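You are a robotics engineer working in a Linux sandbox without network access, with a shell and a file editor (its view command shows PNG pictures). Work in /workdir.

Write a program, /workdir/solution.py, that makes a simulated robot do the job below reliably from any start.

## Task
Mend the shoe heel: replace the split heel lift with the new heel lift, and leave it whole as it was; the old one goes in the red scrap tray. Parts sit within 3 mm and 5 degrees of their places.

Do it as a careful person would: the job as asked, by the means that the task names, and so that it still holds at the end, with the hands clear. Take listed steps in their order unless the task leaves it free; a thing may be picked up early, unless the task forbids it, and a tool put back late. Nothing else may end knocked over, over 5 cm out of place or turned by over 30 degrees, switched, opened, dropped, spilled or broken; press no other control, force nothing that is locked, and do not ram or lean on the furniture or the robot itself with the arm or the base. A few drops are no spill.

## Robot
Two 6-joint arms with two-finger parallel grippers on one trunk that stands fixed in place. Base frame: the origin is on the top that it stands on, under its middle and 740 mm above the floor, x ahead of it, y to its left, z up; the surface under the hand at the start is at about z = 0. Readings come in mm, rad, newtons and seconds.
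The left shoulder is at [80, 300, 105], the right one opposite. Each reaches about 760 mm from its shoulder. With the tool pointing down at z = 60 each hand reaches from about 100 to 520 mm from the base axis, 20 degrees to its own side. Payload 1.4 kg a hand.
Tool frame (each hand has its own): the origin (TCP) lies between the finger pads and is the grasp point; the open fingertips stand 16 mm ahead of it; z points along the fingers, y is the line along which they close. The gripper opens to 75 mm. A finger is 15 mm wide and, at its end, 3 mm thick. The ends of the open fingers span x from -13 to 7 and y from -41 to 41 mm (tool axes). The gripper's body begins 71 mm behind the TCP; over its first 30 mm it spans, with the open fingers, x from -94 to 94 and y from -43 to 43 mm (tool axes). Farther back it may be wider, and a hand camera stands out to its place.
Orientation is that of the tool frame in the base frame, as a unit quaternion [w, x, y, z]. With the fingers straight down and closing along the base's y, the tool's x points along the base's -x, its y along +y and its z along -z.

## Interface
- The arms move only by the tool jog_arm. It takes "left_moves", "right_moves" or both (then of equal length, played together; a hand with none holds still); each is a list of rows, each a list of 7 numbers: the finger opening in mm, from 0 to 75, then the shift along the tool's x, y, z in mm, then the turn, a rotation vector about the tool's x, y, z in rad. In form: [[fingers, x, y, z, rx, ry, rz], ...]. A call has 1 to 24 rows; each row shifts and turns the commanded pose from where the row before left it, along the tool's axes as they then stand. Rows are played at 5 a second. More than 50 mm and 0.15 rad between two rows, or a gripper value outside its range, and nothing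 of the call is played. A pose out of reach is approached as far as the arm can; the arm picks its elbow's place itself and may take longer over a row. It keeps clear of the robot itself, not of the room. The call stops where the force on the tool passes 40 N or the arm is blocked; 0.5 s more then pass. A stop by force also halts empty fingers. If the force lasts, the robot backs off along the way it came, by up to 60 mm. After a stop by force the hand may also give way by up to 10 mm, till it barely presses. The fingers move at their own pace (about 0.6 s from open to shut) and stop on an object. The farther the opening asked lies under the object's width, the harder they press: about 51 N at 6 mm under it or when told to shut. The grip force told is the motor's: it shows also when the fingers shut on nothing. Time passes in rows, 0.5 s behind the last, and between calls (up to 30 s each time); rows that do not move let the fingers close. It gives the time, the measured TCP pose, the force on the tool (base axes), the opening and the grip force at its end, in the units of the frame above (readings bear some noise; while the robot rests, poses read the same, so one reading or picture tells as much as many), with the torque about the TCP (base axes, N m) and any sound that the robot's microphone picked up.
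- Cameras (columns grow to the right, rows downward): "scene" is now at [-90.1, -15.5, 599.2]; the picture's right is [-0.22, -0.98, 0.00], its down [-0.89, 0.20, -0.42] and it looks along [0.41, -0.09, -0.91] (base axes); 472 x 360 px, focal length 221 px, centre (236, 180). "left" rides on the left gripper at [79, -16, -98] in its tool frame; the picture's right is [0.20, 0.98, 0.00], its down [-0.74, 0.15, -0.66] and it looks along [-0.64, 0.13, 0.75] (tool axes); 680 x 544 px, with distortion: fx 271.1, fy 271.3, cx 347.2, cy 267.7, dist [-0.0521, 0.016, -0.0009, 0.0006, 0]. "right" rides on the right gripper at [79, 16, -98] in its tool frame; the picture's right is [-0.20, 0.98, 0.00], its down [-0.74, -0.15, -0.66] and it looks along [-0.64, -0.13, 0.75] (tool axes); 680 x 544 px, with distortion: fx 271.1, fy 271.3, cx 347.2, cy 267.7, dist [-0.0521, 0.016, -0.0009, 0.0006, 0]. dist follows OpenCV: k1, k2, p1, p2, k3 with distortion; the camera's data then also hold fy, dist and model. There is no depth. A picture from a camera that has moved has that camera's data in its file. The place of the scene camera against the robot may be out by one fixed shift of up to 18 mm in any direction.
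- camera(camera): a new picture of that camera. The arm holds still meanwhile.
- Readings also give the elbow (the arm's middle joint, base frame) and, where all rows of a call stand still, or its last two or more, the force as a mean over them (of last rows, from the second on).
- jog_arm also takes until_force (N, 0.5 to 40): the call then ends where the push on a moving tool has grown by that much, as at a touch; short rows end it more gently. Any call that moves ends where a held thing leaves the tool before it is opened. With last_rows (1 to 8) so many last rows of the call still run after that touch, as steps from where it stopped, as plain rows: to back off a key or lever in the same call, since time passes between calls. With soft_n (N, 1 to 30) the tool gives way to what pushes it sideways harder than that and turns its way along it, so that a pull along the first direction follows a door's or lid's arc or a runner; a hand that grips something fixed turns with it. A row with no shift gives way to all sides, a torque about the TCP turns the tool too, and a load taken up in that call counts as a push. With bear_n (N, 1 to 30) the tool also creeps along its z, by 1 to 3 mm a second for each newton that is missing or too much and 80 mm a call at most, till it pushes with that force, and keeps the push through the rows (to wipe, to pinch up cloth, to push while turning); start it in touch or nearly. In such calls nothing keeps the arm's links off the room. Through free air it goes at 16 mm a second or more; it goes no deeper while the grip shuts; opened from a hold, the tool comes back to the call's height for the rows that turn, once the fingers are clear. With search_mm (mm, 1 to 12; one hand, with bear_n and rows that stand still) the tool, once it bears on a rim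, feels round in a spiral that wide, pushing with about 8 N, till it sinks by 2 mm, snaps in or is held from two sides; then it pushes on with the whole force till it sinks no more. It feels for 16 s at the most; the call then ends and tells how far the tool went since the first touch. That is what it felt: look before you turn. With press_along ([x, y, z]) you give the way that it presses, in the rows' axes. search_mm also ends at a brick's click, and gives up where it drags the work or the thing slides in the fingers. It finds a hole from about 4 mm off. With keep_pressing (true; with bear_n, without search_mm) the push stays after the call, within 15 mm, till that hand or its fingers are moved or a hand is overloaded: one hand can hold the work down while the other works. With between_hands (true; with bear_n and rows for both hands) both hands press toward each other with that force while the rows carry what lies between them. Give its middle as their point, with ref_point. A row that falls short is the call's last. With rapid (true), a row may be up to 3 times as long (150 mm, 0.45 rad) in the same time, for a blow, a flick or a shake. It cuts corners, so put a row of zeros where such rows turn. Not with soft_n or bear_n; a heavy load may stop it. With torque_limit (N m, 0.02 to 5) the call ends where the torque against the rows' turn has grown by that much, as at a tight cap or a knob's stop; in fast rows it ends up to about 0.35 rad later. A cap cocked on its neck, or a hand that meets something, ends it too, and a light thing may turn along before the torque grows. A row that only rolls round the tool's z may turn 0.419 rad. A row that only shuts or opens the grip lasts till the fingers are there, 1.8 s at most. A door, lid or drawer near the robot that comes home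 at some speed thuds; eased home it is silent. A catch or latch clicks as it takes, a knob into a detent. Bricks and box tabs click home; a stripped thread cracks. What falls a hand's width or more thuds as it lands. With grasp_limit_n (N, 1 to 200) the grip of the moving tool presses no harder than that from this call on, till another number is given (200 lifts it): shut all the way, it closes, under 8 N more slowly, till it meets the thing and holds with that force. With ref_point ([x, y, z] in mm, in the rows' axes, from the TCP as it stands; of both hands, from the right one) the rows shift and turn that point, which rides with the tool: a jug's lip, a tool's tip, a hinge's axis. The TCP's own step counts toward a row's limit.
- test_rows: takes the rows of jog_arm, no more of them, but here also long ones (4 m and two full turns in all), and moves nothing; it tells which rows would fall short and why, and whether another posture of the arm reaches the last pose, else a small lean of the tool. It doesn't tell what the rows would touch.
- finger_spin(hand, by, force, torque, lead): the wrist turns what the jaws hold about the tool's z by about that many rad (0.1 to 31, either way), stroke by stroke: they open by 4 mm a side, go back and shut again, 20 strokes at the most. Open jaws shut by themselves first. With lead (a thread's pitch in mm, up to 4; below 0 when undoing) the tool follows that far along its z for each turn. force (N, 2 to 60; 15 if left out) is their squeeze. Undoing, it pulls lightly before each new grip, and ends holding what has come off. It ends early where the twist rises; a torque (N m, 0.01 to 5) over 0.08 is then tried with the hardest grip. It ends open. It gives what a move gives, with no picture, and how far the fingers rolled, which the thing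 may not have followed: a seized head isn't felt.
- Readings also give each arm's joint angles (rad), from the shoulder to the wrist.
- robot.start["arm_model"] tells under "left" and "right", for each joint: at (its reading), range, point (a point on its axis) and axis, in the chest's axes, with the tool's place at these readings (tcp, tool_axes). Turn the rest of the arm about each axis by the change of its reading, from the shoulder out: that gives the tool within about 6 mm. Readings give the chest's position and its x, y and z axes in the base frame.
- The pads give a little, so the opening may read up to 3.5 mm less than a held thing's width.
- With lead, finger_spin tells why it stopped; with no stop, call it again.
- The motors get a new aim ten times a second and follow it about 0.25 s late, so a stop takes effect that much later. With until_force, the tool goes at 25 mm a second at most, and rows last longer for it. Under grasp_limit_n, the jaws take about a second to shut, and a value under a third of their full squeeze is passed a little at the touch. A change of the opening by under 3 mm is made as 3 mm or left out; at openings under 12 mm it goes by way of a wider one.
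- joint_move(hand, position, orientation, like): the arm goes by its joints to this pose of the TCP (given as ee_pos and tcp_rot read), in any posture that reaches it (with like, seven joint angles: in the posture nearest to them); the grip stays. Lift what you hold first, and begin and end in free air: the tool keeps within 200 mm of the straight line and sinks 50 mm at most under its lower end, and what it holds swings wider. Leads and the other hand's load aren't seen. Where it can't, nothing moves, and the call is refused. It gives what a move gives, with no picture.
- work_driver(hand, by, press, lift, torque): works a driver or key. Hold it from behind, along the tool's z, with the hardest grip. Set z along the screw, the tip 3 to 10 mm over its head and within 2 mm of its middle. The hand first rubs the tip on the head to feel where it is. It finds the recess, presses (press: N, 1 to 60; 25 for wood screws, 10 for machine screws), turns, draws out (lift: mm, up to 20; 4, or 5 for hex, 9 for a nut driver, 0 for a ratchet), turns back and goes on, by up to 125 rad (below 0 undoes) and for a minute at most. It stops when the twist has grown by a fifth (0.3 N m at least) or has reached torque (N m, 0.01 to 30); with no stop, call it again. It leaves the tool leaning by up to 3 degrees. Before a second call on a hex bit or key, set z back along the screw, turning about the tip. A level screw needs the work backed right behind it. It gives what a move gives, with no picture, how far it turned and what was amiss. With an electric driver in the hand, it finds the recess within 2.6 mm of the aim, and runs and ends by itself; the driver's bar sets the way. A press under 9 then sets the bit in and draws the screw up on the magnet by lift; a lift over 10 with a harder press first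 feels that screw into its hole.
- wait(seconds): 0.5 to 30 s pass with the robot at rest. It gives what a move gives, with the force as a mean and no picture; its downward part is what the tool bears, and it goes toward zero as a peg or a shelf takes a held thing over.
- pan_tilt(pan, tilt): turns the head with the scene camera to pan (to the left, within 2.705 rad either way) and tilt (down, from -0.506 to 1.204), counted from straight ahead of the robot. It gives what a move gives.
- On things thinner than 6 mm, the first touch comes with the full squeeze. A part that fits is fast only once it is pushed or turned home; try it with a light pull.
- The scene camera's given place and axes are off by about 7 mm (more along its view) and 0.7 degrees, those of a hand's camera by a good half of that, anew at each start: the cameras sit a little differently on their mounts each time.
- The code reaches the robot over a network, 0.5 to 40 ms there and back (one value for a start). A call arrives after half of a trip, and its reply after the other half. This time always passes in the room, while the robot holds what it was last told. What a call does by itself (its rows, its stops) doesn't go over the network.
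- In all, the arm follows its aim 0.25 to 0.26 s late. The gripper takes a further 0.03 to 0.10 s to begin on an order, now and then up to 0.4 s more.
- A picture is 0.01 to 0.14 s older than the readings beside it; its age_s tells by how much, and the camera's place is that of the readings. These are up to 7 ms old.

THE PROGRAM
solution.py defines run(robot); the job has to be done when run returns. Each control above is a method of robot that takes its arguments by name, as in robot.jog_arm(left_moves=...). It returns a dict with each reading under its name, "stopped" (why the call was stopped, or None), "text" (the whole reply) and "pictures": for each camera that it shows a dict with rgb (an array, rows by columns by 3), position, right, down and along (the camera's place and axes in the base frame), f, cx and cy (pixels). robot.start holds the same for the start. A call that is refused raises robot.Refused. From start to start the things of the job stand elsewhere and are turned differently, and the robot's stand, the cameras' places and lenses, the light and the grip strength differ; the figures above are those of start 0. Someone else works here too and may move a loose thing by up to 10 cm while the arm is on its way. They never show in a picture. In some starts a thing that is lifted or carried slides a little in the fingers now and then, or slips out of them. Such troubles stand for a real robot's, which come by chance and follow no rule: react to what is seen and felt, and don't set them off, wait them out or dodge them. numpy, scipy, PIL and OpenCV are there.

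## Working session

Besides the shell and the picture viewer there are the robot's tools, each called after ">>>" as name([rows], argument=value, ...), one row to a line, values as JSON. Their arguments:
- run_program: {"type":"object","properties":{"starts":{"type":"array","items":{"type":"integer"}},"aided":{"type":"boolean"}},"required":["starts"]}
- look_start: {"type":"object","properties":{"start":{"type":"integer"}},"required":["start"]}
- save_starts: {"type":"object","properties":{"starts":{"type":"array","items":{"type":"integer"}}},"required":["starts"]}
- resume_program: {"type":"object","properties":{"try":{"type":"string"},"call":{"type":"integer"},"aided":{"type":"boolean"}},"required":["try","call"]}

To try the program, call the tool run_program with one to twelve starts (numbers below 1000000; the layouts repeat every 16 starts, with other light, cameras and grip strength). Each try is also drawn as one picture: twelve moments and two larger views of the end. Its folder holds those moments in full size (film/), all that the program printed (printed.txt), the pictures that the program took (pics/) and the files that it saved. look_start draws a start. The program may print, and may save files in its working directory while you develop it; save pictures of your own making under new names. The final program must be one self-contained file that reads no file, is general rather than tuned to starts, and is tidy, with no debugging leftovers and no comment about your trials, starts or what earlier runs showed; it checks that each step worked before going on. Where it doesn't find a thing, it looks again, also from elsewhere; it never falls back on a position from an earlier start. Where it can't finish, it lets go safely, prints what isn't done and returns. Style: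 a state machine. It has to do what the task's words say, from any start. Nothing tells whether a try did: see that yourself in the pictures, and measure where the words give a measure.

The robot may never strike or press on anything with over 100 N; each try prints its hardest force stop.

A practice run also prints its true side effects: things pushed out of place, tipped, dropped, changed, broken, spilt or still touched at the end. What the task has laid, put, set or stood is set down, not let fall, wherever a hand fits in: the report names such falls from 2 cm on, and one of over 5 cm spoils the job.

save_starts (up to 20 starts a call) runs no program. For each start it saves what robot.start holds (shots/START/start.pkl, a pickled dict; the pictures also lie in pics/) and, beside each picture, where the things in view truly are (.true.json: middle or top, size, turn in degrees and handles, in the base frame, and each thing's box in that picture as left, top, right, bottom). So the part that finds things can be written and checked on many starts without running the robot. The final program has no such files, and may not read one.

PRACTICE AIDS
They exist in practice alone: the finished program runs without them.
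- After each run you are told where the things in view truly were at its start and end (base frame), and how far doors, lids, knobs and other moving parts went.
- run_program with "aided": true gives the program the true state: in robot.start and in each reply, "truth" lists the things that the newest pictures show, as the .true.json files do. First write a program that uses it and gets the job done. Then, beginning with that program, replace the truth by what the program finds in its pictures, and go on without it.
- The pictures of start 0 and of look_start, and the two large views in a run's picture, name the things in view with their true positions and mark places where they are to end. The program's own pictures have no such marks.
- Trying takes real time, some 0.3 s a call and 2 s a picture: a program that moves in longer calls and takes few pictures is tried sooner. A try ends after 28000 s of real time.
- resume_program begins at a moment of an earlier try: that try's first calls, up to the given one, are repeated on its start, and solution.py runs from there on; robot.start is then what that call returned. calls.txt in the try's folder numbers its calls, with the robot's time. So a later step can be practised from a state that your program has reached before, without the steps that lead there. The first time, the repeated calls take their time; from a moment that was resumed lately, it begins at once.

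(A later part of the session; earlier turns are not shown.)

```bash
cd /workdir && cat -n src/f_hand.py
```

```text
     1	# ---------------------------------------------------------------- the hands
     2	
     3	LOW_THINGS = 30.0  # height of what may lie anywhere on the table
     4	SAFE_GAP = 22.0  # room that a travelling hand keeps
     5	HAND_SHADE = 1.0  # how much the hand's shadow may darken a tint
     6	
     7	
     8	class World:
     9	    """What is known of the things on the table."""
    10	
    11	    def __init__(self):
    12	        self.stack = list(WORN)
    13	        self.lying = {}  # loose parts and their poses
    14	        self.lost = {}  # parts that are not where they should be, and where they were last
    15	        self.tray = None
    16	        self.fixed = [Block(np.eye(4), (0, 0, 0), (0, 0, 700), 45.0)]
    17	
    18	    def doubt(self, part):
    19	        """Count a lying part as lost until it is seen again; gives its last pose."""
    20	        self.lost[part] = self.lying[part][:3, 3]
    21	        return self.lying.pop(part)
    22	
    23	    def on_shoe(self, part):
    24	        return part in self.lying and self.lying[part][2, 3] > SEAT_Z / 2
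    25	
    26	    def covers(self, upper, lower):
    27	        if upper not in self.lying or lower not in self.lying:
    28	            return False
    29	        shift = carry(self.lying[upper], centre_of(upper)) - carry(self.lying[lower], centre_of(lower))
    30	        return np.linalg.norm(shift[:2]) < 52 and shift[2] > 3
    31	
    32	
    33	class Hand(Arm):
    34	    """An arm with its camera and the part that it holds."""
    35	
    36	    def __init__(self, robot, side, world):
    37	        super().__init__(robot, side)
    38	        self.world = world
    39	        self.outward = 1 if side == 'left' else -1
    40	        self.mount = MOUNTS[side]
    41	        self.stand = self.at_heel = None
    42	        self.held = self.in_hand = None
    43	        self.resting = False
    44	        world.fixed.append(Block(frame(self.chain.foot), (0, 0, 0), (0, 0, 160), 55.0))
    45	
    46	    # ---- seeing
    47	
    48	    def calibrate(self, picture):
    49	        """Find how the camera sits from where it sees the open fingers."""
    50	        fit = fit_model(Shot(picture), finger_model(self.side, WIDE), inverse(MOUNTS[self.side]), spread(4, 0.4), 20)
    51	        if scores(fit, 0.7):
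    52	            self.mount = inverse(fit.pose)
    53	        return scores(fit, 0.7)
    54	
    55	    def look(self, measure=True):
    56	        """A picture without the gripper; the pose of a held part is measured anew and the part left out too."""
    57	        picture = self.robot.camera(camera=self.side)['pictures'][self.side]
    58	        shot, back = Shot(picture, self.tool @ self.mount, HAND_SHADE), inverse(self.mount)
    59	        opening = self.reading('opening')
    60	        shot.cover(carry(back, corners_of((-45, -60, -110), (25, 60, -62))))
    61	        if self.held:
    62	            if measure:
    63	                self.see_held(shot)
    64	            shot.cover(carry(back @ self.in_hand, outline_of(self.held)))
    65	        for side, outline in finger_outlines(self.side, opening):
    66	            root = corners_of((-36, opening / 2, -66), (10, opening / 2 + 25, -66)) * [1, side, 1]
    67	            shot.cover(carry(back, np.vstack([outline, root])))
    68	        return shot
    69	
    70	    def see_held(self, shot):
    71	        """Measure how the part sits in the fingers; rubber is as much narrower as they squash it."""
    72	        part, across = self.held, self.in_hand[1, :3]
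    73	        full = part.width if abs(across[1]) > 0.7 else part.length
    74	        squash = np.eye(3) - np.outer(across, across) * max(1 - (self.reading('opening') + PAD_GIVE) / full, 0)
    75	        model = part_model(part, squash=squash)
    76	        fit = fit_model(shot, model, inverse(self.mount) @ self.in_hand, spread(3, 4), 12)
    77	        if not scores(fit, 0.8):
    78	            swung = [inverse(self.mount) @ frame(Z * 12, Y * angle * DEG) @ frame(-Z * 12) @ self.in_hand
    79	                     for angle in (-30, -15, 0, 15, 30)]
    80	            other = best_of(fit_model(shot, model, pose, spread(6, 8), 24) for pose in swung)
    81	            fit = other if fit is None or scores(other, fit.score + 0.06) else fit
    82	        if not scores(fit, 0.6):
    83	            raise Trouble(f'the {part.name} does not show in the fingers')
    84	        self.in_hand = self.mount @ fit.pose
    85	
    86	    def see_stand(self, shot, stack, whole=False, search=False):
    87	        """Measure where the stand is. It is level, so a view of the whole also tells how the hand is really turned."""
    88	        sigma, reach = (spread(4.5, [2.5, 2.5, 2]), 20) if whole else (spread(2.5, [0.4, 0.4, 2]), 12)
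    89	        fit = fit_model(shot, stand_model(stack), inverse(shot.pose) @ self.stand, sigma, reach)
    90	        if search and not scores(fit, 0.9):
    91	            fit = best_of([fit, sight_stand(shot, stack, self.stand[:3, 3], 90)])
    92	        if not scores(fit, 0.75) or fit.count < 60:
    93	            return False
    94	        if whole:
    95	            self.trim(shot.pose @ fit.pose, SEAT_Z)
    96	            shot.pose = self.tool @ self.mount
    97	        seen = shot.pose @ fit.pose
    98	        self.stand = level(seen, seen[2, 3])
    99	        return True
   100	
   101	    def see_part(self, shot, part, near):
   102	        """The pose of a part that should lie close to a known pose, or None."""
   103	        fit = fit_model(shot, part_model(part), inverse(shot.pose) @ near, spread(4, 4), 16)
   104	        if not scores(fit, 0.65) or tint_error(shot.top_tint(part, fit.pose), part, shot.shade) > 1:
   105	            return None
   106	        pose = shot.pose @ fit.pose
   107	        return pose if fit.score > 0.75 or size(gap(near, pose), 5, 5 * DEG) < 1 else None
   108	
   109	    # ---- finding the way
   110	
   111	    def obstacles(self, goal=None):
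   112	        """What the hand keeps clear of, but for a part that it goes for and what that part lies on."""
   113	        world = self.world
   114	        blocks = world.fixed + [Block(pose, (0, 0, 0), (0, 0, part.height), 36.0) for part, pose in world.lying.items()
   115	                                if part != goal and not world.covers(goal, part)]
   116	        if self.stand is not None:
   117	            blocks += tray_blocks(world.tray) + heel_blocks(self.stand, world.stack)
   118	            blocks += [] if world.on_shoe(goal) else shoe_blocks(self.stand)
   119	        return blocks
   120	
   121	    def points(self):
   122	        points = gripper_points(self.side, self.reading('opening'))
   123	        return np.vstack([points, carry(self.in_hand, outline_of(self.held))]) if self.held else points
   124	
   125	    def room_at(self, pose, points, goal=None):
   126	        """How clear of everything the hand keeps on its way straight down to a pose; below 0 out of reach."""
   127	        if self.chain.solve(pose) is None or self.chain.solve(raised(pose, 40)) is None:
   128	            return -np.inf
   129	        return clearance(carry(pose, points) + np.arange(0, 130, 15)[:, None, None] * Z, self.obstacles(goal))
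   130	
   131	    def over(self, pose, height):
   132	        """A pose straight above another, leaning as far as the arm needs to get there."""
   133	        return self.chain.pose(self.chain.nearest(raised(pose, max(height - pose[2, 3], 0))))
   134	
   135	    def above(self, pose, rise):
   136	        return self.over(pose, pose[2, 3] + rise)
   137	
   138	    def around(self, radius, bearing, height, pitch):
   139	        """A pose by its distance and bearing from the arm's foot, facing away from it."""
   140	        place = self.chain.foot + [radius * np.cos(bearing), radius * np.sin(bearing), height]
   141	        return pointing_down(place, bearing, pitch)
   142	
   143	    def crossing(self, postures):
   144	        """Postures in small steps through the given ones, and the hand's points at each."""
   145	        steps = [joints for a, b in zip(postures, postures[1:])
   146	                 for joints in np.linspace(a, b, int(np.abs(b - a).max() / 0.06) + 2)]
   147	        return steps, np.array([carry(self.chain.pose(joints), self.points()) for joints in steps])
   148	
   149	    def headroom(self, points):
   150	        return min(clearance(points, self.obstacles()), points[..., 2].min() - LOW_THINGS)
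   151	
   152	    def safe_crossing(self, start, end):
   153	        """Postures from above one posture to above another, no higher than it takes to keep clear of everything."""
   154	        ends, ways = [self.chain.pose(joints) for joints in (start, end)], []
   155	        for height, draw_in in [(height, False) for height in (0, 85, 120, 155, 190, 215)] + [(190, True), (215, True)]:
   156	            with suppress(NoWay):
   157	                first, last = (self.posture(self.over(pose, height), joints) for pose, joints in zip(ends, (start, end)))
   158	                inner = [self.posture(self.around(260, self.chain.bearing(pose[:3, 3]), height, 20 * DEG), self.chain.home)
   159	                         for pose in ends if draw_in]
   160	                ways.append((self.headroom(self.crossing([first, *inner, last])[1]), [first, *inner, last]))
   161	                if ways[-1][0] > SAFE_GAP:
   162	                    break
   163	        room, way = max(ways, key=lambda pair: pair[0], default=(-np.inf, None))
   164	        if room < 3:
   165	            raise NoWay(f'the {self.side} hand has no clear way')
   166	        return way
   167	
   168	    def lowered(self, way, start, end):
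   169	        """The same crossing let down wherever it has room to spare, so that a load has not far to fall."""
   170	        steps, points = self.crossing(way)
   171	        poses = [self.chain.pose(joints) for joints in steps]
   172	        spare = [next(drop for drop in count(0, 10) if self.headroom(some - (drop + 10) * Z) < SAFE_GAP) for some in points]
   173	        for k, joints in ((0, start), (-1, end)):
   174	            spare[k] = min(spare[k], max(poses[k][2, 3] - self.chain.pose(joints)[2, 3], 0))
   175	        drops = minimum_filter1d(spare, 3)
   176	        return [self.chain.nearest(raised(pose, -drop), joints, 0.0) for pose, drop, joints in zip(poses, drops, steps)]
   177	
   178	    def travel(self, goal):
   179	        """Go up, across and down to a pose."""
   180	        start, end = self.joints, self.posture(goal, self.chain.seed(goal))
   181	        way = self.safe_crossing(start, end)
   182	        if self.held:
   183	            way = self.lowered(way, start, end)
   184	        up, down = self.line(start, self.chain.pose(way[0]), 30), self.line(end, self.chain.pose(way[-1]), 30)
   185	        way = up + way[1:-1] + down[::-1] + [end]
   186	        self.resting = False
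   187	        self.follow([b for a, b in zip([start] + way, way) if np.abs(b - a).max() > 0.002] or [end])
   188	        if size(gap(self.tool, goal), 25, 15 * DEG) > 1:
   189	            raise Trouble(f'the {self.side} hand was held back on its way')
   190	
   191	    def rest(self):
   192	        if not self.resting:
   193	            self.travel(self.around(280, self.outward * 105 * DEG, 185, 15 * DEG))
   194	            self.resting = True
   195	
   196	    def viewpoint(self, place, distances):
   197	        """A free pose from which the camera sees a place past the shoe."""
   198	        bearing, points = self.chain.bearing(place), self.points()
   199	        for distance in distances:
   200	            for turn in np.array([0, 35, -35, 70, -70, 100, -100]) * DEG:
   201	                for pitch in np.array([5, 20, -10, 35]) * DEG:
   202	                    pose = pointing_down(place, bearing + turn, pitch)
   203	                    pose = pose @ frame(-self.mount[:3, 3] - distance * np.array([-0.36, 0, 0.93]))
   204	                    ray = np.linspace(carry(pose, self.mount[:3, 3]), place, 16)[:-4]
   205	                    if (self.chain.solve(pose) is not None and clearance(carry(pose, points), self.obstacles()) > 25
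   206	                            and clearance(ray, shoe_blocks(self.stand)) > 15):
   207	                        return pose
   208	        raise NoWay(f'the {self.side} camera cannot see the place')
   209	
   210	    # ---- handling
   211	
   212	    def send(self, steps, **options):
   213	        super().send(steps, **options)
   214	        if self.held and self.reading('opening') < self.held.width - 10:
   215	            part, self.held, self.aim = self.held, None, None
   216	            self.world.stack = [other for other in self.world.stack if other != part]
   217	            self.world.lost[part] = carry(self.tool @ self.in_hand, centre_of(part) * X)
   218	            raise Trouble(f'the {part.name} slipped out of the fingers')
   219	
   220	    def close_on(self, part, pose):
   221	        self.grip(0.0)
   222	        if not -5 < self.reading('opening') - part.width < 0.6:
   223	            raise Trouble(f'the fingers did not close on the {part.name}')
   224	        self.held, self.in_hand = part, inverse(self.tool) @ pose
   225	
   226	    def let_go(self, opening=WIDE):
   227	        """Open the fingers and draw them up clear of the part."""
   228	        self.ease()
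   229	        self.world.lying[self.held], self.held = self.tool @ self.in_hand, None
   230	        self.grip(opening)
   231	        self.glide(self.above(self.tool, 35))
   232	
   233	    def push_down(self, depth, stride=5.0):
   234	        """Aim so far straight down; gives how far the hand stayed above that."""
   235	        goal = raised(self.tool, -depth)
   236	        self.glide(goal, stride, free=False)
   237	        return self.tool[2, 3] - goal[2, 3]
   238	
   239	    def bear_down(self, shifts, force, **options):
   240	        """Make shifts, given in the base frame, while pushing straight down with a force."""
   241	        axes = self.tool[:3, :3]
   242	        self.aim = None
   243	        steps = [np.r_[shift @ axes, 0, 0, 0] for shift in shifts]
   244	        self.send(steps, bear_n=force, press_along=(-Z @ axes).tolist(), **options)
   245	        self.relax()
   246	
   247	    def press(self, force):
   248	        """Push straight down, harder step by step, until there is a click or the force is reached."""
   249	        start = self.tool
   250	        for depth in range(8, 80, 7):
   251	            if 'snap' in self.sounds or self.push() > force:
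   252	                break
   253	            self.glide(raised(start, -depth), 5, free=False)
   254	        self.ease()
   255	
   256	    def touch_down(self, most):
   257	        """Lower the hand until something bears it."""
   258	        lowest = self.tool[2, 3] - most
   259	        while self.push_down(12) < 6:
   260	            if self.tool[2, 3] < lowest:
   261	                raise Trouble(f'nothing bears the {self.side} hand')
   262	
   263	    def set_down(self, pose, opening=WIDE):
   264	        """Lower the held part on to a pose until something bears it, and let go."""
   265	        goal = pose @ inverse(self.in_hand)
   266	        self.travel(raised(goal, 45))
   267	        self.look()
   268	        goal = pose @ inverse(self.in_hand)
   269	        self.glide(raised(goal, 5), 10)
   270	        self.touch_down(30)
   271	        self.let_go(opening)
```

```bash
cd /workdir && cat -n src/g_job.py | sed -n 1,250p
```

```text
     1	# ---------------------------------------------------------------- the job
     2	
     3	WORKPLACE = np.array([280.0, 0.0, 0.0])
     4	HEAD_VIEWS = [((0.3, 1.15), (-0.3, 1.15)), ((0.45, 1.05), (-0.1, 1.05)), ((0.15, 1.2), (-0.55, 1.1))]
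     5	CLOSE_VIEW, WIDE_VIEW = (200, 260), (270, 230)  # distances of a hand camera from what it looks at
     6	ENOUGH_ROOM, DRAG = 10.0, 70.0
     7	OVER_PINS = frame([0.8, 0.3, PIN_TOP + 2.5])
     8	MOST_REPEATS, MOST_STEPS = 5, 120  # of one and the same failure, and of steps in all
     9	
    10	Grip = namedtuple('Grip', 'merit room hand turn pose')
    11	
    12	
    13	class Job:
    14	    """The state machine: each state does one step, checks it and returns the next state."""
    15	
    16	    def __init__(self, robot):
    17	        self.robot, self.world = robot, World()
    18	        self.left, self.right = self.hands = [Hand(robot, side, self.world) for side in ('left', 'right')]
    19	        self.scrapped = self.pressed = self.clicked = False
    20	        self.tried = Counter()
    21	        self.head_views = cycle(HEAD_VIEWS)
    22	
    23	    def run(self):
    24	        state, steps, failures = self.survey, 0, Counter()
    25	        while state and steps < MOST_STEPS and max(failures.values(), default=0) < MOST_REPEATS:
    26	            steps += 1
    27	            try:
    28	                state = state()
    29	            except (Trouble, self.robot.Refused) as trouble:
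    30	                print(f'{state.__name__}: {trouble}')
    31	                failures[str(trouble)] += 1
    32	                state = self.recover
    33	        if state:
    34	            self.give_up()
    35	
    36	    # ---- what is to be done
    37	
    38	    def holder(self):
    39	        return next((hand for hand in self.hands if hand.held), None)
    40	
    41	    def owner(self, part):
    42	        """The hand that brings a part to where it belongs."""
    43	        return self.right if part == SPLIT else self.left
    44	
    45	    def due(self):
    46	        """The part whose turn it is."""
    47	        stack = self.world.stack
    48	        if stack != MENDED[:len(stack)]:
    49	            return stack[-1]
    50	        if not self.scrapped:
    51	            return SPLIT
    52	        return MENDED[len(stack)] if len(stack) < len(MENDED) else None
    53	
    54	    def wanted(self):
    55	        """The part to deal with now: one that is lost, one that has fallen in the way, or the one that is due."""
    56	        world, due = self.world, self.due()
    57	        in_the_way = [part for part in world.lying if world.on_shoe(part) or world.covers(part, due)]
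    58	        return [*world.lost, *in_the_way, due][0]
    59	
    60	    def use(self, hand):
    61	        for other in self.hands:
    62	            if other is not hand:
    63	                other.rest()
    64	        return hand
    65	
    66	    def seat_for(self, hand, layer):
    67	        return hand.stand @ frame(Z * height_of(self.world.stack[:layer]))
    68	
    69	    def tray_pose(self, hand, in_hand):
    70	        """A pose for the old lift in the tray at which the hand can hold it, or None."""
    71	        points = gripper_points(hand.side, SPLIT.width)
    72	        way = hand.chain.bearing(self.world.tray[:3, 3]) + np.pi - heading(inverse(in_hand))
    73	        for turn in np.array([0, 45, -45, 90, -90]) * DEG:
    74	            pose = frame(self.world.tray[:3, 3] + Z * TRAY_FLOOR, Z * (way + turn)) @ frame(-centre_of(SPLIT) * X)
    75	            if hand.room_at(pose @ inverse(in_hand), points) > 10:
    76	                return pose
    77	        return None
    78	
    79	    def can_deliver(self, hand, part, in_hand, spare=0.0):
    80	        """Whether a hand that holds a part like this can put it where it belongs."""
    81	        if part == SPLIT:
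    82	            return self.tray_pose(hand, in_hand) is not None
    83	        grip = inverse(in_hand)
    84	        return (hand is self.left and finger_room(in_hand) > -1 and -5 * DEG < np.arcsin(grip[0, 2]) < 32 * DEG
    85	                and abs(wrapped(heading(grip) - np.pi)) < 20 * DEG
    86	                and all(hand.chain.solve(raised(hand.stand @ grip, height)) is not None
    87	                        for height in (0, PIN_TOP + 18 + spare)))
    88	
    89	    def grips_for(self, hand, part, pose, direct=False):
    90	        """Ways to grip a lying part, the best first: room round the hand counts, and not having to regrip."""
    91	        points, grips = gripper_points(hand.side, WIDE), []
    92	        for turn in (0,) if direct else (0, 180, 90, -90):
    93	            for pitch in (15, 20, 25) if direct else (15, 20, 10, 25, 5, 30, 0, -10, -20):
    94	                grip = grip_on(part, turn * DEG, pitch * DEG)
    95	                room = hand.room_at(pose @ grip, points, part)
    96	                if room > 2:
    97	                    delivers = room > ENOUGH_ROOM and self.can_deliver(hand, part, inverse(grip), 15)
    98	                    merit = min(room, 14) + 7 * delivers + 5 * (hand is self.owner(part)) - 0.1 * abs(pitch - 15)
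    99	                    merit -= 2 * (turn % 180 != 0) + 5 * self.tried[part, hand.side, turn]
   100	                    if delivers or not direct:
   101	                        grips.append(Grip(merit, room, hand, turn, grip))
   102	        return sorted(grips, key=lambda grip: -grip.merit)
   103	
   104	    def drags_for(self, part, pose):
   105	        """Ways to drag a lying part away from what cramps it: merit, hand, its pose on the part, and the way."""
   106	        for angle in np.arange(12) * 30 * DEG:
   107	            way = frame(turn=Z * angle)[:3, 0]
   108	            touch = carry(pose, centre_of(part) + Z * part.height / 2) + 12 * way
   109	            blocks = self.left.obstacles(part)
   110	            track = [clearance((touch + share * DRAG * way) * [1, 1, 0] + 3 * Z, blocks) for share in (0, 0.3, 0.6, 1)]
   111	            if min(track[1:]) < min(track[0] + 5, 35):
   112	                continue
   113	            openness = min(clearance(touch + DRAG * way + 60 * Z, blocks), 100)
   114	            for hand in self.hands:
   115	                points = gripper_points(hand.side, 0.0)
   116	                for turn in np.arange(-120, 121, 30) * DEG:
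   117	                    for pitch in (-20, -5, 10, 25):
   118	                        tool = touch_on(touch, hand.chain.bearing(touch) + turn, pitch * DEG)
   119	                        room = hand.room_at(tool, points, part)
   120	                        if room > 5 and hand.room_at(frame(DRAG * way) @ tool, points, part) > 5:
   121	                            merit = min(room, 20) + 0.3 * openness - 0.05 * abs(pitch - 10) - abs(turn)
   122	                            yield merit, hand, inverse(pose) @ tool, way
   123	
   124	    def scene_shots(self):
   125	        """Head pictures of the left and the right side with the arms out of the way, each time from another angle."""
   126	        for hand in self.hands:
   127	            hand.rest()
   128	        shots = []
   129	        for pan, dip in next(self.head_views):
   130	            self.robot.pan_tilt(pan=pan, tilt=dip)
   131	            shots.append(Shot(self.robot.camera(camera='scene')['pictures']['scene']))
   132	        return shots
   133	
   134	    # ---- states
   135	
   136	    def survey(self):
   137	        """Find the stand, the tray, the leaflet and the new lift."""
   138	        for hand in self.hands:
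   139	            if not hand.calibrate(self.robot.start['pictures'][hand.side]):
   140	                hand.rest()
   141	                hand.calibrate(self.robot.camera(camera=hand.side)['pictures'][hand.side])
   142	            if not hand.resting:
   143	                hand.glide(hand.around(280, hand.chain.bearing(hand.tool[:3, 3]), 185, 15 * DEG), 30)
   144	        shots = self.scene_shots()
   145	        stands = [(sight_stand(shot, WORN, WORKPLACE, 400, True), shot) for shot in shots]
   146	        stands = [level(shot.pose @ fit.pose, SEAT_Z) for fit, shot in stands if scores(fit, 0.82)]
   147	        tray = sight_tray(shots[::-1], WORKPLACE, 600)
   148	        if not stands or tray is None:
   149	            raise Trouble('the shoe or the tray is not in sight')
   150	        self.left.stand = self.right.stand = stands[0]
   151	        self.world.tray = tray
   152	        self.world.fixed += filter(None, [TopView(shots[0], WORKPLACE + 250 * X, 600, 5).leaflet()])
   153	        found = sight_parts(shots[0], NEW, WORKPLACE, 450, True)
   154	        if found and found[0][0] > 0.9:
   155	            self.world.lying[NEW] = found[0][1]
   156	        return self.choose
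   157	
   158	    def choose(self):
   159	        hand, part = self.holder(), self.wanted()
   160	        if self.world.tray is None:
   161	            return self.survey
   162	        if hand:
   163	            if hand.held != part or not self.can_deliver(hand, part, hand.in_hand):
   164	                return self.park
   165	            return self.scrap if part == SPLIT else self.put_on
   166	        if part is None:
   167	            return self.finish if self.clicked else self.take_off if self.pressed else self.press_home
   168	        if part in self.world.stack:
   169	            return self.take_off
   170	        return self.pick_up if part in self.world.lying else self.search
   171	
   172	    def take_off(self):
   173	        """Grip the top part of the heel by its sides and draw it off the pins."""
   174	        stack = self.world.stack
   175	        part, layer = stack[-1], len(stack) - 1
   176	        hand = self.use(self.owner(part))
   177	        turn = 0.0 if hand is self.left else np.pi
   178	        grips = [grip_on(part, turn, pitch * DEG, STACK_GRIP_ROOM[part]) for pitch in (15, 18, 21, 24, 27, 30)]
   179	        grip = next((grip for grip in grips
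   180	                     if hand.chain.solve(raised(self.seat_for(hand, layer) @ grip, 50)) is not None), grips[-1])
   181	
   182	        def goal(first=False):
   183	            self.check_heel(hand, whole=first, search=first)
   184	            return self.seat_for(hand, layer) @ grip
   185	
   186	        hand.grip(WIDE)
   187	        hand.travel(hand.over(self.seat_for(hand, layer) @ grip, 195))
   188	        hand.glide(raised(goal(first=True), 22))
   189	        self.home_in(hand, goal, [3.0, 2.0, 1.3])
   190	        hand.at_heel = hand.chain.offset, hand.stand
   191	        hand.close_on(part, self.seat_for(hand, layer))
   192	        start = hand.tool
   193	        clear = PIN_TOP - height_of(stack[:layer]) + 8
   194	        for pull in (clear + 8, clear + 30, clear + 55):
   195	            hand.glide(hand.above(start, pull), 6, free=False)
   196	            if hand.tool[2, 3] - start[2, 3] > clear:
   197	                break
   198	        else:
   199	            raise Trouble(f'the {part.name} does not come off')
   200	        stack.pop()
   201	        self.pressed = self.clicked = False
   202	        hand.glide(hand.over(start, 190))
   203	        self.check_heel(hand)
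   204	        return self.choose
   205	
   206	    def check_heel(self, hand, measure=True, **how):
   207	        if not hand.see_stand(hand.look(measure), self.world.stack, **how):
   208	            raise Trouble('the heel does not look as it should')
   209	
   210	    def home_in(self, hand, goal, within):
   211	        """Come down on a goal that is measured anew each time, until the hand is close enough to it."""
   212	        target = goal()
   213	        for attempt in range(8):
   214	            hand.approach(target)
   215	            target = goal()
   216	            miss = np.abs((hand.tool - target)[:3, 3] @ hand.stand[:3, :3]) / within
   217	            if max(*miss, size(gap(hand.tool, target), 9, 2 * DEG)) < 1 + max(attempt - 2, 0) * 0.25:
   218	                return
   219	        raise Trouble('the hand does not get close enough')
   220	
   221	    def park(self):
   222	        """Set the held part down on bare table, turned so that it can be taken from there to where it belongs."""
   223	        hand = self.use(self.holder())
   224	        part, owner = hand.held, self.owner(hand.held)
   225	        outward = (65, 95, 35, 0, -30) if hand is owner else (-45, -70, -25)
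   226	        for bearing in np.array(outward) * DEG * hand.outward:
   227	            hand.travel(hand.around(280 if hand is owner else 340, bearing, 185, 15 * DEG))
   228	            view = TopView(hand.look(), hand.tool[:3, 3] * [1, 1, 0], 200, 2.0)
   229	            room, places = view.room()[::6, ::6].ravel(), view.places[::6, ::6].reshape(-1, 3)
   230	            merit = np.minimum(room, 62) - 0.05 * np.linalg.norm(places - hand.tool[:3, 3] * [1, 1, 0], axis=1)
   231	            for place in [places[k] for k in np.argsort(-merit) if room[k] > 50][:40]:
   232	                for turn in np.array([0, 30, -30, 60, -60, 90, -90]) * DEG:
   233	                    pose = frame(place, Z * (owner.chain.bearing(place) + turn))
   234	                    tool = pose @ inverse(hand.in_hand)
   235	                    if (hand.room_at(tool, gripper_points(hand.side, WIDE)) > 20
   236	                            and self.grips_for(owner, part, pose, direct=True)):
   237	                        hand.set_down(pose)
   238	                        return self.choose
   239	        raise Trouble(f'there is no room to set the {part.name} down')
   240	
   241	    def scrap(self):
   242	        """Lay the split lift in the tray."""
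   243	        hand = self.use(self.holder())
   244	        for attempt in range(3):
   245	            above = hand.over(self.tray_pose(hand, hand.in_hand) @ inverse(hand.in_hand), 170)
   246	            hand.travel(above)
   247	            tray = sight_tray([hand.look()], self.world.tray[:3, 3], 260)
   248	            if tray is None:
   249	                tray = sight_tray(self.scene_shots()[::-1], WORKPLACE, 600)
   250	                self.world.tray = self.world.tray if tray is None else tray
```

```bash
cd /workdir && cat -n src/g_job.py | sed -n 250,490p; cat dev_hook.py; cat tmp/drop_hook.py; cat tmp/off.py; cat resume.sh lg2.sh; cat tmp/sub.py tmp/lib.py
```

```text
   250	                self.world.tray = self.world.tray if tray is None else tray
   251	                raise Trouble('the tray is not where it was')
   252	            moved, self.world.tray = np.linalg.norm(tray[:3, 3] - self.world.tray[:3, 3]), tray
   253	            if not self.can_deliver(hand, SPLIT, hand.in_hand):
   254	                return self.choose
   255	            if moved < 25:
   256	                break
   257	        hand.set_down(self.tray_pose(hand, hand.in_hand), SPLIT.width + 10)
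   258	        hand.glide(hand.over(hand.tool, 130))
   259	        hand.grip(WIDE)
   260	        self.confirm(hand, hand.look(), SPLIT)
   261	        return self.choose
   262	
   263	    def note(self, hand, shot, part, pose):
   264	        """Take note of where a picture shows a part: on the pins, in the tray or lying loose."""
   265	        self.world.lost.pop(part, None)
   266	        tray = sight_tray([shot], pose[:3, 3], 140) if part == SPLIT else None
   267	        off_centre = np.inf if tray is None else np.abs(carry(inverse(tray) @ pose, centre_of(part)))[:2].max()
   268	        if size(gap(self.seat_for(hand, len(self.world.stack)), pose), 4, 7 * DEG) < 1:
   269	            self.world.stack.append(part)
   270	        elif off_centre < 42 and tilt(pose) < 12 * DEG:
   271	            self.scrapped = True
   272	        else:
   273	            self.world.lying[part] = pose
   274	
   275	    def confirm(self, hand, shot, part):
   276	        """Check that a part lies where the hand has left it; if not, it is lost."""
   277	        seen = hand.see_part(shot, part, self.world.doubt(part))
   278	        if seen is None:
   279	            raise Trouble(f'the {part.name} is not where it was put')
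   280	        self.note(hand, shot, part, seen)
   281	
   282	    def leads(self, part):
   283	        """Places to look for a part, and from how far: where it was last, where the head sees it, then all round."""
   284	        stand, last = self.left.stand, self.world.lost.get(part)
   285	        upon = carry(stand, [[0, 0, PIN_TOP - 6], [0, 0, height_of(self.world.stack)], [75, 0, 0], [150, 0, 25]])
   286	        beside = carry(raised(stand, -SEAT_Z), [[20, 90, 0], [-70, 70, 0], [140, 90, 0], [20, -90, 0], [-90, 0, 0]])
   287	        if last is not None:
   288	            yield from ((place, CLOSE_VIEW) for place in upon if np.linalg.norm((place - last)[:2]) < 60)
   289	            yield last * (X + Y), CLOSE_VIEW
   290	        found = [pair for shot in self.scene_shots() for pair in sight_parts(shot, part, WORKPLACE, 500, True)]
   291	        found.sort(key=lambda pair: -pair[0])
   292	        clear = [pose[:3, 3] for score, pose in found if score > 0.9][:2]
   293	        vague = [pose[:3, 3] for score, pose in found if 0.75 < score <= 0.9][:3]
   294	        near = [] if last is None else [last * (X + Y) + 90 * way for way in (X, -X, Y, -Y)]
   295	        yield from ((place, CLOSE_VIEW) for place in (*clear, *near, *beside, *vague, *upon))
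   296	        for hand in sorted(self.hands, key=lambda hand: hand is not self.owner(part)):
   297	            for radius, bearing in product((220, 380), (-60, -20, 20, 60, 100)):
   298	                yield hand.around(radius, hand.outward * bearing * DEG, 0, 0)[:3, 3], WIDE_VIEW
   299	
   300	    def search(self):
   301	        """Look for the wanted part until a hand's camera shows it."""
   302	        part, seen = self.wanted(), []
   303	        for place, distances in self.leads(part):
   304	            if all(np.linalg.norm((place - other) / [40, 40, 10]) > 1 for other in seen):
   305	                if self.inspect(part, place, distances):
   306	                    return self.choose
   307	                seen.append(place)
   308	        raise Trouble(f'the {part.name} is nowhere to be seen')
   309	
   310	    def inspect(self, part, place, distances):
   311	        """Look for a part round a place with the handier camera; tells whether it is there."""
   312	        def detour(hand):
   313	            return np.linalg.norm(place - hand.chain.foot) - 150 * (hand is self.owner(part))
   314	
   315	        for hand in sorted(self.hands, key=detour):
   316	            with suppress(NoWay):
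   317	                viewpoint = hand.viewpoint(place, distances)
   318	                self.use(hand).travel(viewpoint)
   319	                shot = hand.look()
   320	                hand.see_stand(shot, self.world.stack, whole=True)
   321	                found = [pose for score, pose in sight_parts(shot, part, place, 170) if score > 0.78]
   322	                if found:
   323	                    self.note(hand, shot, part, found[0])
   324	                return bool(found)
   325	        return False
   326	
   327	    def locate(self, hand, part):
   328	        """Measure anew where a part lies that the hand is coming down on."""
   329	        shot, last = hand.look(), self.world.lying[part]
   330	        pose = hand.see_part(shot, part, last)
   331	        if pose is None:
   332	            found = [pose for score, pose in sight_parts(shot, part, last[:3, 3], 50) if score > 0.78]
   333	            if not found or size(gap(found[0], last), 30, 15 * DEG) > 1:
   334	                raise Trouble(f'the {part.name} is not where it was')
   335	            pose = found[0]
   336	        self.world.lying[part] = pose
   337	        return pose
   338	
   339	    def pick_up(self):
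   340	        """Look at the wanted part where it lies, and grip it."""
   341	        part, lying = self.wanted(), self.world.lying
   342	        if not self.inspect(part, self.world.doubt(part)[:3, 3], CLOSE_VIEW) or part not in lying:
   343	            return self.choose
   344	        grips = [grip for hand in self.hands for grip in self.grips_for(hand, part, lying[part])]
   345	        grip = max(grips, key=lambda grip: grip.merit, default=None)
   346	        cramped = grip is None or grip.room < ENOUGH_ROOM or grip.merit < 5
   347	        if cramped and not self.world.on_shoe(part) and self.tried[part, 'drag'] < 3:
   348	            return self.draw_out
   349	        if grip is None:
   350	            raise Trouble(f'no hand can get at the {part.name}')
   351	        hand = self.use(grip.hand)
   352	        self.tried[part, hand.side, grip.turn] += 1
   353	        hand.travel(hand.above(lying[part] @ grip.pose, 48))
   354	        hand.glide(raised(self.locate(hand, part) @ grip.pose, 18))
   355	        self.home_in(hand, lambda: self.locate(hand, part) @ grip.pose, [2.5, 2.5, 2.0])
   356	        hand.close_on(part, lying[part])
   357	        self.tried.clear()
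   358	        del lying[part]
   359	        hand.glide(hand.above(hand.tool, 40))
   360	        hand.look()
   361	        return self.choose
   362	
   363	    def draw_out(self):
   364	        """Lay the shut fingers on a part that lies too cramped for a grip, and drag it into the open."""
   365	        part, lying = self.wanted(), self.world.lying
   366	        self.tried[part, 'drag'] += 1
   367	        _, hand, touch, way = max(self.drags_for(part, lying[part]), key=lambda drag: drag[0], default=[None] * 4)
   368	        if hand is None:
   369	            raise Trouble(f'no finger can get at the {part.name}')
   370	        self.use(hand).grip(0.0)
   371	        hand.travel(raised(lying[part] @ touch, 45))
   372	        hand.approach(raised(self.locate(hand, part) @ touch, 6))
   373	        hand.touch_down(20)
   374	        hand.bear_down([way * DRAG / 12] * 12, 5)
   375	        hand.glide(hand.over(hand.tool, 130), free=False)
   376	        hand.grip(WIDE)
   377	        lying[part] = frame(DRAG * way) @ lying[part]
   378	        return self.choose
   379	
   380	    def over_heel(self, hand, place):
   381	        """Bring the left hand high over the heel, where it knows its way from taking the parts off."""
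   382	        hand.chain.offset, hand.stand = hand.at_heel
   383	        self.use(hand).travel(hand.over(hand.stand @ place, 195))
   384	        self.check_heel(hand)
   385	
   386	    def put_on(self):
   387	        """Bring the held part's holes over the pins and push it down on to the stack."""
   388	        hand, stack = self.left, self.world.stack
   389	        part = hand.held
   390	
   391	        def goal():
   392	            self.check_heel(hand)
   393	            return hand.stand @ OVER_PINS @ inverse(hand.in_hand)
   394	
   395	        def height():
   396	            hand.see_stand(hand.look(measure=False), stack)
   397	            return gap(hand.stand, hand.tool @ hand.in_hand)[2]
   398	
   399	        self.over_heel(hand, inverse(hand.in_hand))
   400	        if not self.can_deliver(hand, part, hand.in_hand):
   401	            return self.choose
   402	        self.home_in(hand, goal, [1.0, 1.0, 1.8])
   403	        hand.sounds = ''
   404	        hand.push_down(12, 1.5)
   405	        above = height()
   406	        if above > ON_PINS:
   407	            hand.bear_down(np.zeros((2, 3)), 10, search_mm=4)
   408	            above = height()
   409	        if above > ON_PINS:
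   410	            raise Trouble(f'the {part.name} missed the pins')
   411	        hand.push_down(max(above - height_of(stack), 0) + 8)
   412	        if height() > height_of(stack) + 2.5:
   413	            hand.press(15)
   414	        self.clicked = part == TIP and 'snap' in hand.sounds
   415	        hand.let_go()
   416	        shot = hand.look()
   417	        hand.see_stand(shot, stack + [part])
   418	        self.confirm(hand, shot, part)
   419	        return self.choose
   420	
   421	    def press_home(self):
   422	        """Press on the middle of the tip with shut fingers until it clicks."""
   423	        hand, touch = self.left, touch_on(Z * (height_of(MENDED) + 8), 0.0, 15 * DEG)
   424	
   425	        def goal():
   426	            self.check_heel(hand)
   427	            return hand.stand @ touch
   428	
   429	        self.over_heel(hand, touch)
   430	        self.home_in(hand, goal, [2.0, 1.5, 3.0])
   431	        hand.grip(0.0)
   432	        hand.sounds = ''
   433	        hand.touch_down(20)
   434	        hand.press(32)
   435	        self.pressed, self.clicked = True, 'snap' in hand.sounds
   436	        hand.glide(hand.over(hand.tool, 195), free=False)
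   437	        hand.grip(WIDE)
   438	        if not self.clicked:
   439	            raise Trouble('the tip did not click')
   440	        return self.choose
   441	
   442	    def recover(self):
   443	        """Get the hands up and free after a step that failed."""
   444	        for hand in self.hands:
   445	            if not hand.resting:
   446	                hand.relax()
   447	                if hand.held in self.world.stack:
   448	                    hand.held = None
   449	                if not hand.held:
   450	                    hand.grip(WIDE)
   451	                hand.glide(hand.over(hand.tool, min(hand.tool[2, 3] + 45, 195)), free=False)
   452	        return self.choose
   453	
   454	    def finish(self):
   455	        """Look the heel over once more and take the hands away."""
   456	        self.over_heel(self.left, grip_on(TIP, 0.0, 15 * DEG))
   457	        for hand in self.hands:
   458	            hand.rest()
   459	        print('The heel is mended and the split lift lies in the tray.')
   460	
   461	    def give_up(self):
   462	        """Set down what is held, take the hands away and tell what is left to do."""
   463	        for step in (self.recover, self.park, self.lay_down, self.recover, self.left.rest, self.right.rest):
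   464	            if self.holder() or step not in (self.park, self.lay_down):
   465	                with suppress(Trouble, self.robot.Refused):
   466	                    step()
   467	        stack = self.world.stack
   468	        done = {'take the split lift off the heel': SPLIT not in stack, 'lay the split lift in the tray': self.scrapped,
   469	                **{f'put the {part.name} on': stack[:k + 1] == MENDED[:k + 1] for k, part in enumerate(MENDED)},
   470	                'press the tip home': self.clicked, 'check the mended heel': False}
   471	        print('Not done: ' + '; '.join(step for step, is_done in done.items() if not is_done) + '.')
   472	
   473	    def lay_down(self):
   474	        """Lower what is held just where the hand is, and let go."""
   475	        hand = self.holder()
   476	        hand.touch_down(250)
   477	        hand.let_go()
   478	
   479	
   480	def run(robot):
   481	    Job(robot).run()


# ---- DEV
import re as _re, time as _time
np.set_printoptions(precision=1, suppress=True, linewidth=200)
VERBOSE = True
_log = []
def _p(*a):
    line = ' '.join(str(x) for x in a); _log.append(line)
class _Spy:
    def __init__(s, r): s.r = r; s.start = r.start; s.Refused = r.Refused; s.t = 0; s.n = 0; s.truth = {}
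    def __getattr__(s, name):
        def call(**kw):
            rep = getattr(s.r, name)(**kw); s.t = rep.get('time', s.t); s.n += 1
            for t in rep.get('truth', []):
                if 'centre' in t: s.truth[t['name']] = t
            extra = {k: v for k, v in rep.items() if not _re.match(r'(left|right|chest|head|time|text|pictures|truth|age|stops)', k) and v}
            h = kw.get('hand') or kw.get('camera') or next((k[:-6] for k in kw if k.endswith('_moves')), None)
            if name == 'camera': _p(f'   #{s.n} camera', h, extra or '')
            elif h: _p(f'   #{s.n} {s.t}', name, h, len(kw.get(h+'_moves', [])), rep[h+'_ee_pos'], 'F', rep.get(h+'_mean force', rep[h+'_ft_force']), 'T', rep[h+'_ft_torque'], 'g', rep[h+'_opening'], rep[h+'_grasp_force'], extra or '')
            return rep
        return call
def _g(e): return f'{e[:3]} {e[3:]/DEG}'
def _wrap(cls, name, after):
    f = getattr(cls, name)
    def w(self, *a, **k):
        out = f(self, *a, **k); after(self, out, *a, **k); return out
    w.__name__ = name; setattr(cls, name, w)
_fit = fit_model; _last = []
def fit_model(*a, **k):
    f = _fit(*a, **k)
    if f: _last.append(f'{f.score:.2f}/{f.count}')
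    return f
def _fits():
    s = ' '.join(_last[-7:]); _last.clear(); return s
_wrap(Hand, 'see_stand', lambda s, o, *a, **k: _p('      stand', o, _fits(), s.stand[:3, 3], round(heading(s.stand)/DEG, 1), 'off', s.chain.offset/DEG, ('held@stand ' + _g(gap(s.stand, s.tool@s.in_hand))) if s.held else ''))
_wrap(Hand, 'see_held', lambda s, o, *a: _p('      held', s.held.name, _fits(), 'tips', carry(inverse(s.in_hand), Z*16), 'rot', turn_of(inverse(s.in_hand)@inverse(pointing_down((0, 0, 0), 0)))/DEG, 'tint', [round(float(v), 2) for v in a[0].top_tint(s.held, inverse(s.mount)@s.in_hand)]))
_wrap(Hand, 'see_part', lambda s, o, *a: _p('      part', a[1].name, _fits(), None if o is None else (o[:3, 3], round(heading(o)/DEG), round(tilt(o)/DEG), np.round(a[0].top_tint(a[1], inverse(a[0].pose)@o), 2).tolist())))
_wrap(Hand, 'approach', lambda s, o, g: _p('      approach err', (s.tool-g)[:3, 3]))
_wrap(Hand, 'push_down', lambda s, o, *a: _p('      push', a, round(o, 1), 'lag', (1e3*(s.chain.solve(s.aim, s.motors, -1)-s.motors)).round()))
_wrap(Job, 'inspect', lambda s, o, part, place, *a: _p('    inspect', part.name, place, o, _fits(), s.world.lying[part][:3, 3] if part in s.world.lying else ''))
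_wrap(Job, 'grips_for', lambda s, o, h, part, pose, direct=False: direct or _p('    grips', h.side, [(round(float(m), 1), round(float(r)), t, round(np.arcsin(-g[2, 0])/DEG)) for m, r, _, t, g in o[:4]]))
def _state(name):
    f = getattr(Job, name)
    def w(self):
        part = self.holder().held if self.holder() else self.wanted()
        _save(self); _p(f'== {name} {part.name if part else ""} t={self.robot.t} #{self.robot.n}'); _seq.append(f'{name}:{part.name.split()[0] if part else ""}#{self.robot.n}')
        try: return f(self)
        except Exception as e: _p('   !!', repr(e), _fits()); _seq[-1] += '!'; raise
    w.__name__ = name; setattr(Job, name, w)
_seq = []
for _n in ('survey', 'take_off', 'park', 'scrap', 'search', 'pick_up', 'put_on', 'press_home', 'recover', 'finish', 'turn_over', 'draw_out', 'check'):
    if hasattr(Job, _n): _state(_n)
import pickle as _pk
_PARTS = {p.name: p for p in (TIP, SOUND, SPLIT, NEW)}
def _enc(x):
    if isinstance(x, Part): return ('#P', x.name)
    if isinstance(x, Block): return ('#B', tuple(x))
    if isinstance(x, dict): return ('#C' if isinstance(x, Counter) else '#D', [(_enc(k), _enc(v)) for k, v in x.items() if k not in ('pictures', 'truth')])
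    if isinstance(x, (list, tuple, set)): return ('#' + type(x).__name__, [_enc(v) for v in x])
    return x
def _dec(x):
    if not isinstance(x, tuple): return x
    t, v = x
    if t == '#P': return _PARTS[v]
    if t == '#B': return Block(*v)
    if t in ('#D', '#C'): return (Counter if t == '#C' else dict)({_dec(k): _dec(w) for k, w in v})
    return {'#list': list, '#tuple': tuple, '#set': set}[t](_dec(w) for w in v)
_states = {}
def _own(o): return _enc({k: v for k, v in vars(o).items() if k not in ('robot', 'world', 'chain', 'left', 'right', 'hands', 'head_views')})
def _save(job): _states[job.robot.n] = _pk.dumps((_enc(job.robot.start), [_own(o) for o in (job, job.world, job.left, job.right, job.left.chain, job.right.chain)]))
RESUME = FIRST = None
def run(robot):
    spy = _Spy(robot)
    if RESUME:
        start, own = _pk.loads(RESUME[1]); spy.start = _dec(start); spy.n = RESUME[0]
    job = Job(spy)
    if RESUME:
        for o, d in zip((job, job.world, job.left, job.right, job.left.chain, job.right.chain), own): vars(o).update(_dec(d))
        job.survey = job.choose
    try: FIRST(job) if FIRST else job.run()
    finally:
        _pk.dump(_states, open('states.pkl', 'wb')); open('log.txt', 'w').write('\n'.join(_log)); print(' '.join(_seq))

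_send0 = Arm.send; _drop = {'rng': None, 'left': 4, 'rate': 0.012}
def _send(self, steps, **options):
    if _drop['rng'] is None: _drop['rng'] = np.random.default_rng(int(np.asarray(self.robot.start['pictures']['scene']['rgb'], np.int64).sum()) + self.robot.n)
    rng = _drop['rng']; moving = [k for k, s in enumerate(steps) if np.abs(s[:3]).sum() > 3]
    if self.held and not options and _drop['left'] and moving and self.held not in self.world.stack and self.tool[2, 3] > 45 and rng.random() < _drop['rate'] * len(moving):
        k = int(rng.choice(moving)); _drop['left'] -= 1
        rows = [[0.0 if i < k else 66.0, *map(float, s)] for i, s in enumerate(list(steps[:k + 2]))] + [[66.0] + [0.0] * 6] * 2
        self.reply = self.robot.jog_arm(**{f'{self.side}_moves': rows[:24]})
        self.reply = self.robot.jog_arm(**{f'{self.side}_moves': [[0.0] * 7] * 5})
        self.aim = None
        t = self.robot.r.camera(camera='scene').get('truth', []) + self.robot.r.camera(camera=self.side).get('truth', []); self.robot.n += 2
        t = [(np.round(x['centre']).tolist(), round(x['yaw']), x.get('tilt')) for x in t if x['name'] == self.held.name and 'centre' in x][:1]
        _p('   DROP', self.held.name, self.tool[:3, 3], t); _seq.append(f'[DROP {self.tool[:3, 3].round()} -> {t}]')
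        if self.reading('opening') > 20: raise Trouble('caught again')
        return
    _send0(self, steps, **options)
Arm.send = _send
exec(open('tmp/lib.py').read())
_h=open('dev_hook.py').read(); exec(_h[_h.index('import pickle as _pk'):_h.index('_states = {}')])
class FR:
    Refused=KeyError
def offjob(run,n):
    start,own=_pk.loads(pickle.load(open(f'runs/{run}/states.pkl','rb'))[n]); r=FR(); r.start=_dec(start); j=Job(r)
    for o,d in zip((j,j.world,j.left,j.right,j.left.chain,j.right.chain),own): vars(o).update(_dec(d))
    for h in j.hands:
        if 'offset' in vars(h): h.chain.offset=h.offset
    return j
#!/bin/bash
# resume.sh run call [extra hook]
cd /workdir
python3 - "$1" "$2" <<'PY'
import pickle,sys
s=pickle.load(open(f'runs/{sys.argv[1]}/states.pkl','rb')); n=int(sys.argv[2])
open('tmp/resume_hook.py','w').write(f'\nRESUME = ({n}, {s[n]!r})\n')
PY
./build.sh dev_hook.py tmp/resume_hook.py $3
#!/bin/bash
./lg.sh "$@" | grep -v "stand False" | sed -E 's/ T \[[^]]*\]//; s/ tint \[[^]]*\]//; s/(heel lift|heel tip)//; s/  +/ /g; s/array//'
def sub(p,a,b,n=1):
    p=p if '/' in p or p.startswith('dev') else next(f for f in __import__('glob').glob('src/*.py') if f.startswith('src/'+p+'_'))
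    s=open(p).read(); assert s.count(a)==n,(p,a,s.count(a)); open(p,'w').write(s.replace(a,b))
def between(p,a,b,new):
    f=next(f for f in __import__('glob').glob('src/*.py') if f.startswith('src/'+p+'_'))
    s=open(f).read(); i=s.index(a); k=s.index(b,i) if b else len(s); open(f,'w').write(s[:i]+new+s[k:])
import glob, pickle, sys, json, time, os
for f in sorted(glob.glob('src/[a-z]_*.py')): exec(compile(open(f).read(), f, 'exec'))
import vis
np.set_printoptions(precision=2,suppress=True,linewidth=170)
def pics(n,cam): return sorted(glob.glob(f'data/{n}/pics/*_{cam}.png'))
def truth(n): return json.load(open(f'data/{n}/truth2.json'))
def tpose(t,part):
    p=frame(t['centre'],Z*t['yaw']*DEG); return p@frame(-centre_of(part))
def drawfit(s,model,pose,box=None,scale=2,gamma=.8,extra=()):
    o=Outline(s,model,pose);px=o.place(pose)[0];c=o.clarities(pose)>.4
    rgb=s.rgb.copy(); rgb[s.covered>0]=rgb[s.covered>0]*.7+[0,0,70]
    return vis.zoom({'rgb':rgb.clip(0,255).astype(np.uint8)},box or (0,0,s.width,s.height),scale,lines=extra,pts=[(px[c],(0,255,0)),(px[~c],(255,0,255))],gamma=gamma)
def tile(ims,cols):
    h=max(i.shape[0] for i in ims);w=max(i.shape[1] for i in ims);W=np.zeros((h*((len(ims)+cols-1)//cols),w*cols,3),np.uint8)
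    for k,i in enumerate(ims): W[(k//cols)*h:(k//cols)*h+i.shape[0],(k%cols)*w:(k%cols)*w+i.shape[1]]=i
    return W
def cover_hand(s,hand,mount,opening):
    for side,o in finger_outlines(hand,opening):
        root=np.array([[x,y+opening/2,-66] for x in (-36,10) for y in (0,25)])*[1,side,1]
        s.cover(carry(inverse(mount),np.vstack([o,root])))
    s.cover(carry(inverse(mount),corners_of((-45,-60,-110),(25,60,-62))))
def handshot(f,hand,opening=75,mounts={}):
    d=os.path.dirname(f); 
    if (d,hand) not in mounts:
        s0=Shot(vis.load(f'{d}/000_{hand}.png')); mounts[d,hand]=inverse(fit_model(s0,finger_model(hand,75),inverse(MOUNTS[hand]),spread(4,.4),20).pose)
    s=Shot(vis.load(f)); cover_hand(s,hand,mounts[d,hand],opening); s.mount=mounts[d,hand]; return s
def runpics(run):
    """call number -> picture file"""
    calls=[l.split() for l in open(f'runs/{run}/calls.txt')]
    ns=[int(c[0]) for c in calls if c[-1]=='camera']
    fs=[f for f in sorted(glob.glob(f'runs/{run}/pics/*.png'),key=lambda f:int(os.path.basename(f).split('_')[0])) if not os.path.basename(f).startswith('000')]
    assert len(ns)==len(fs),(len(ns),len(fs))
    return dict(zip(ns,fs))
```

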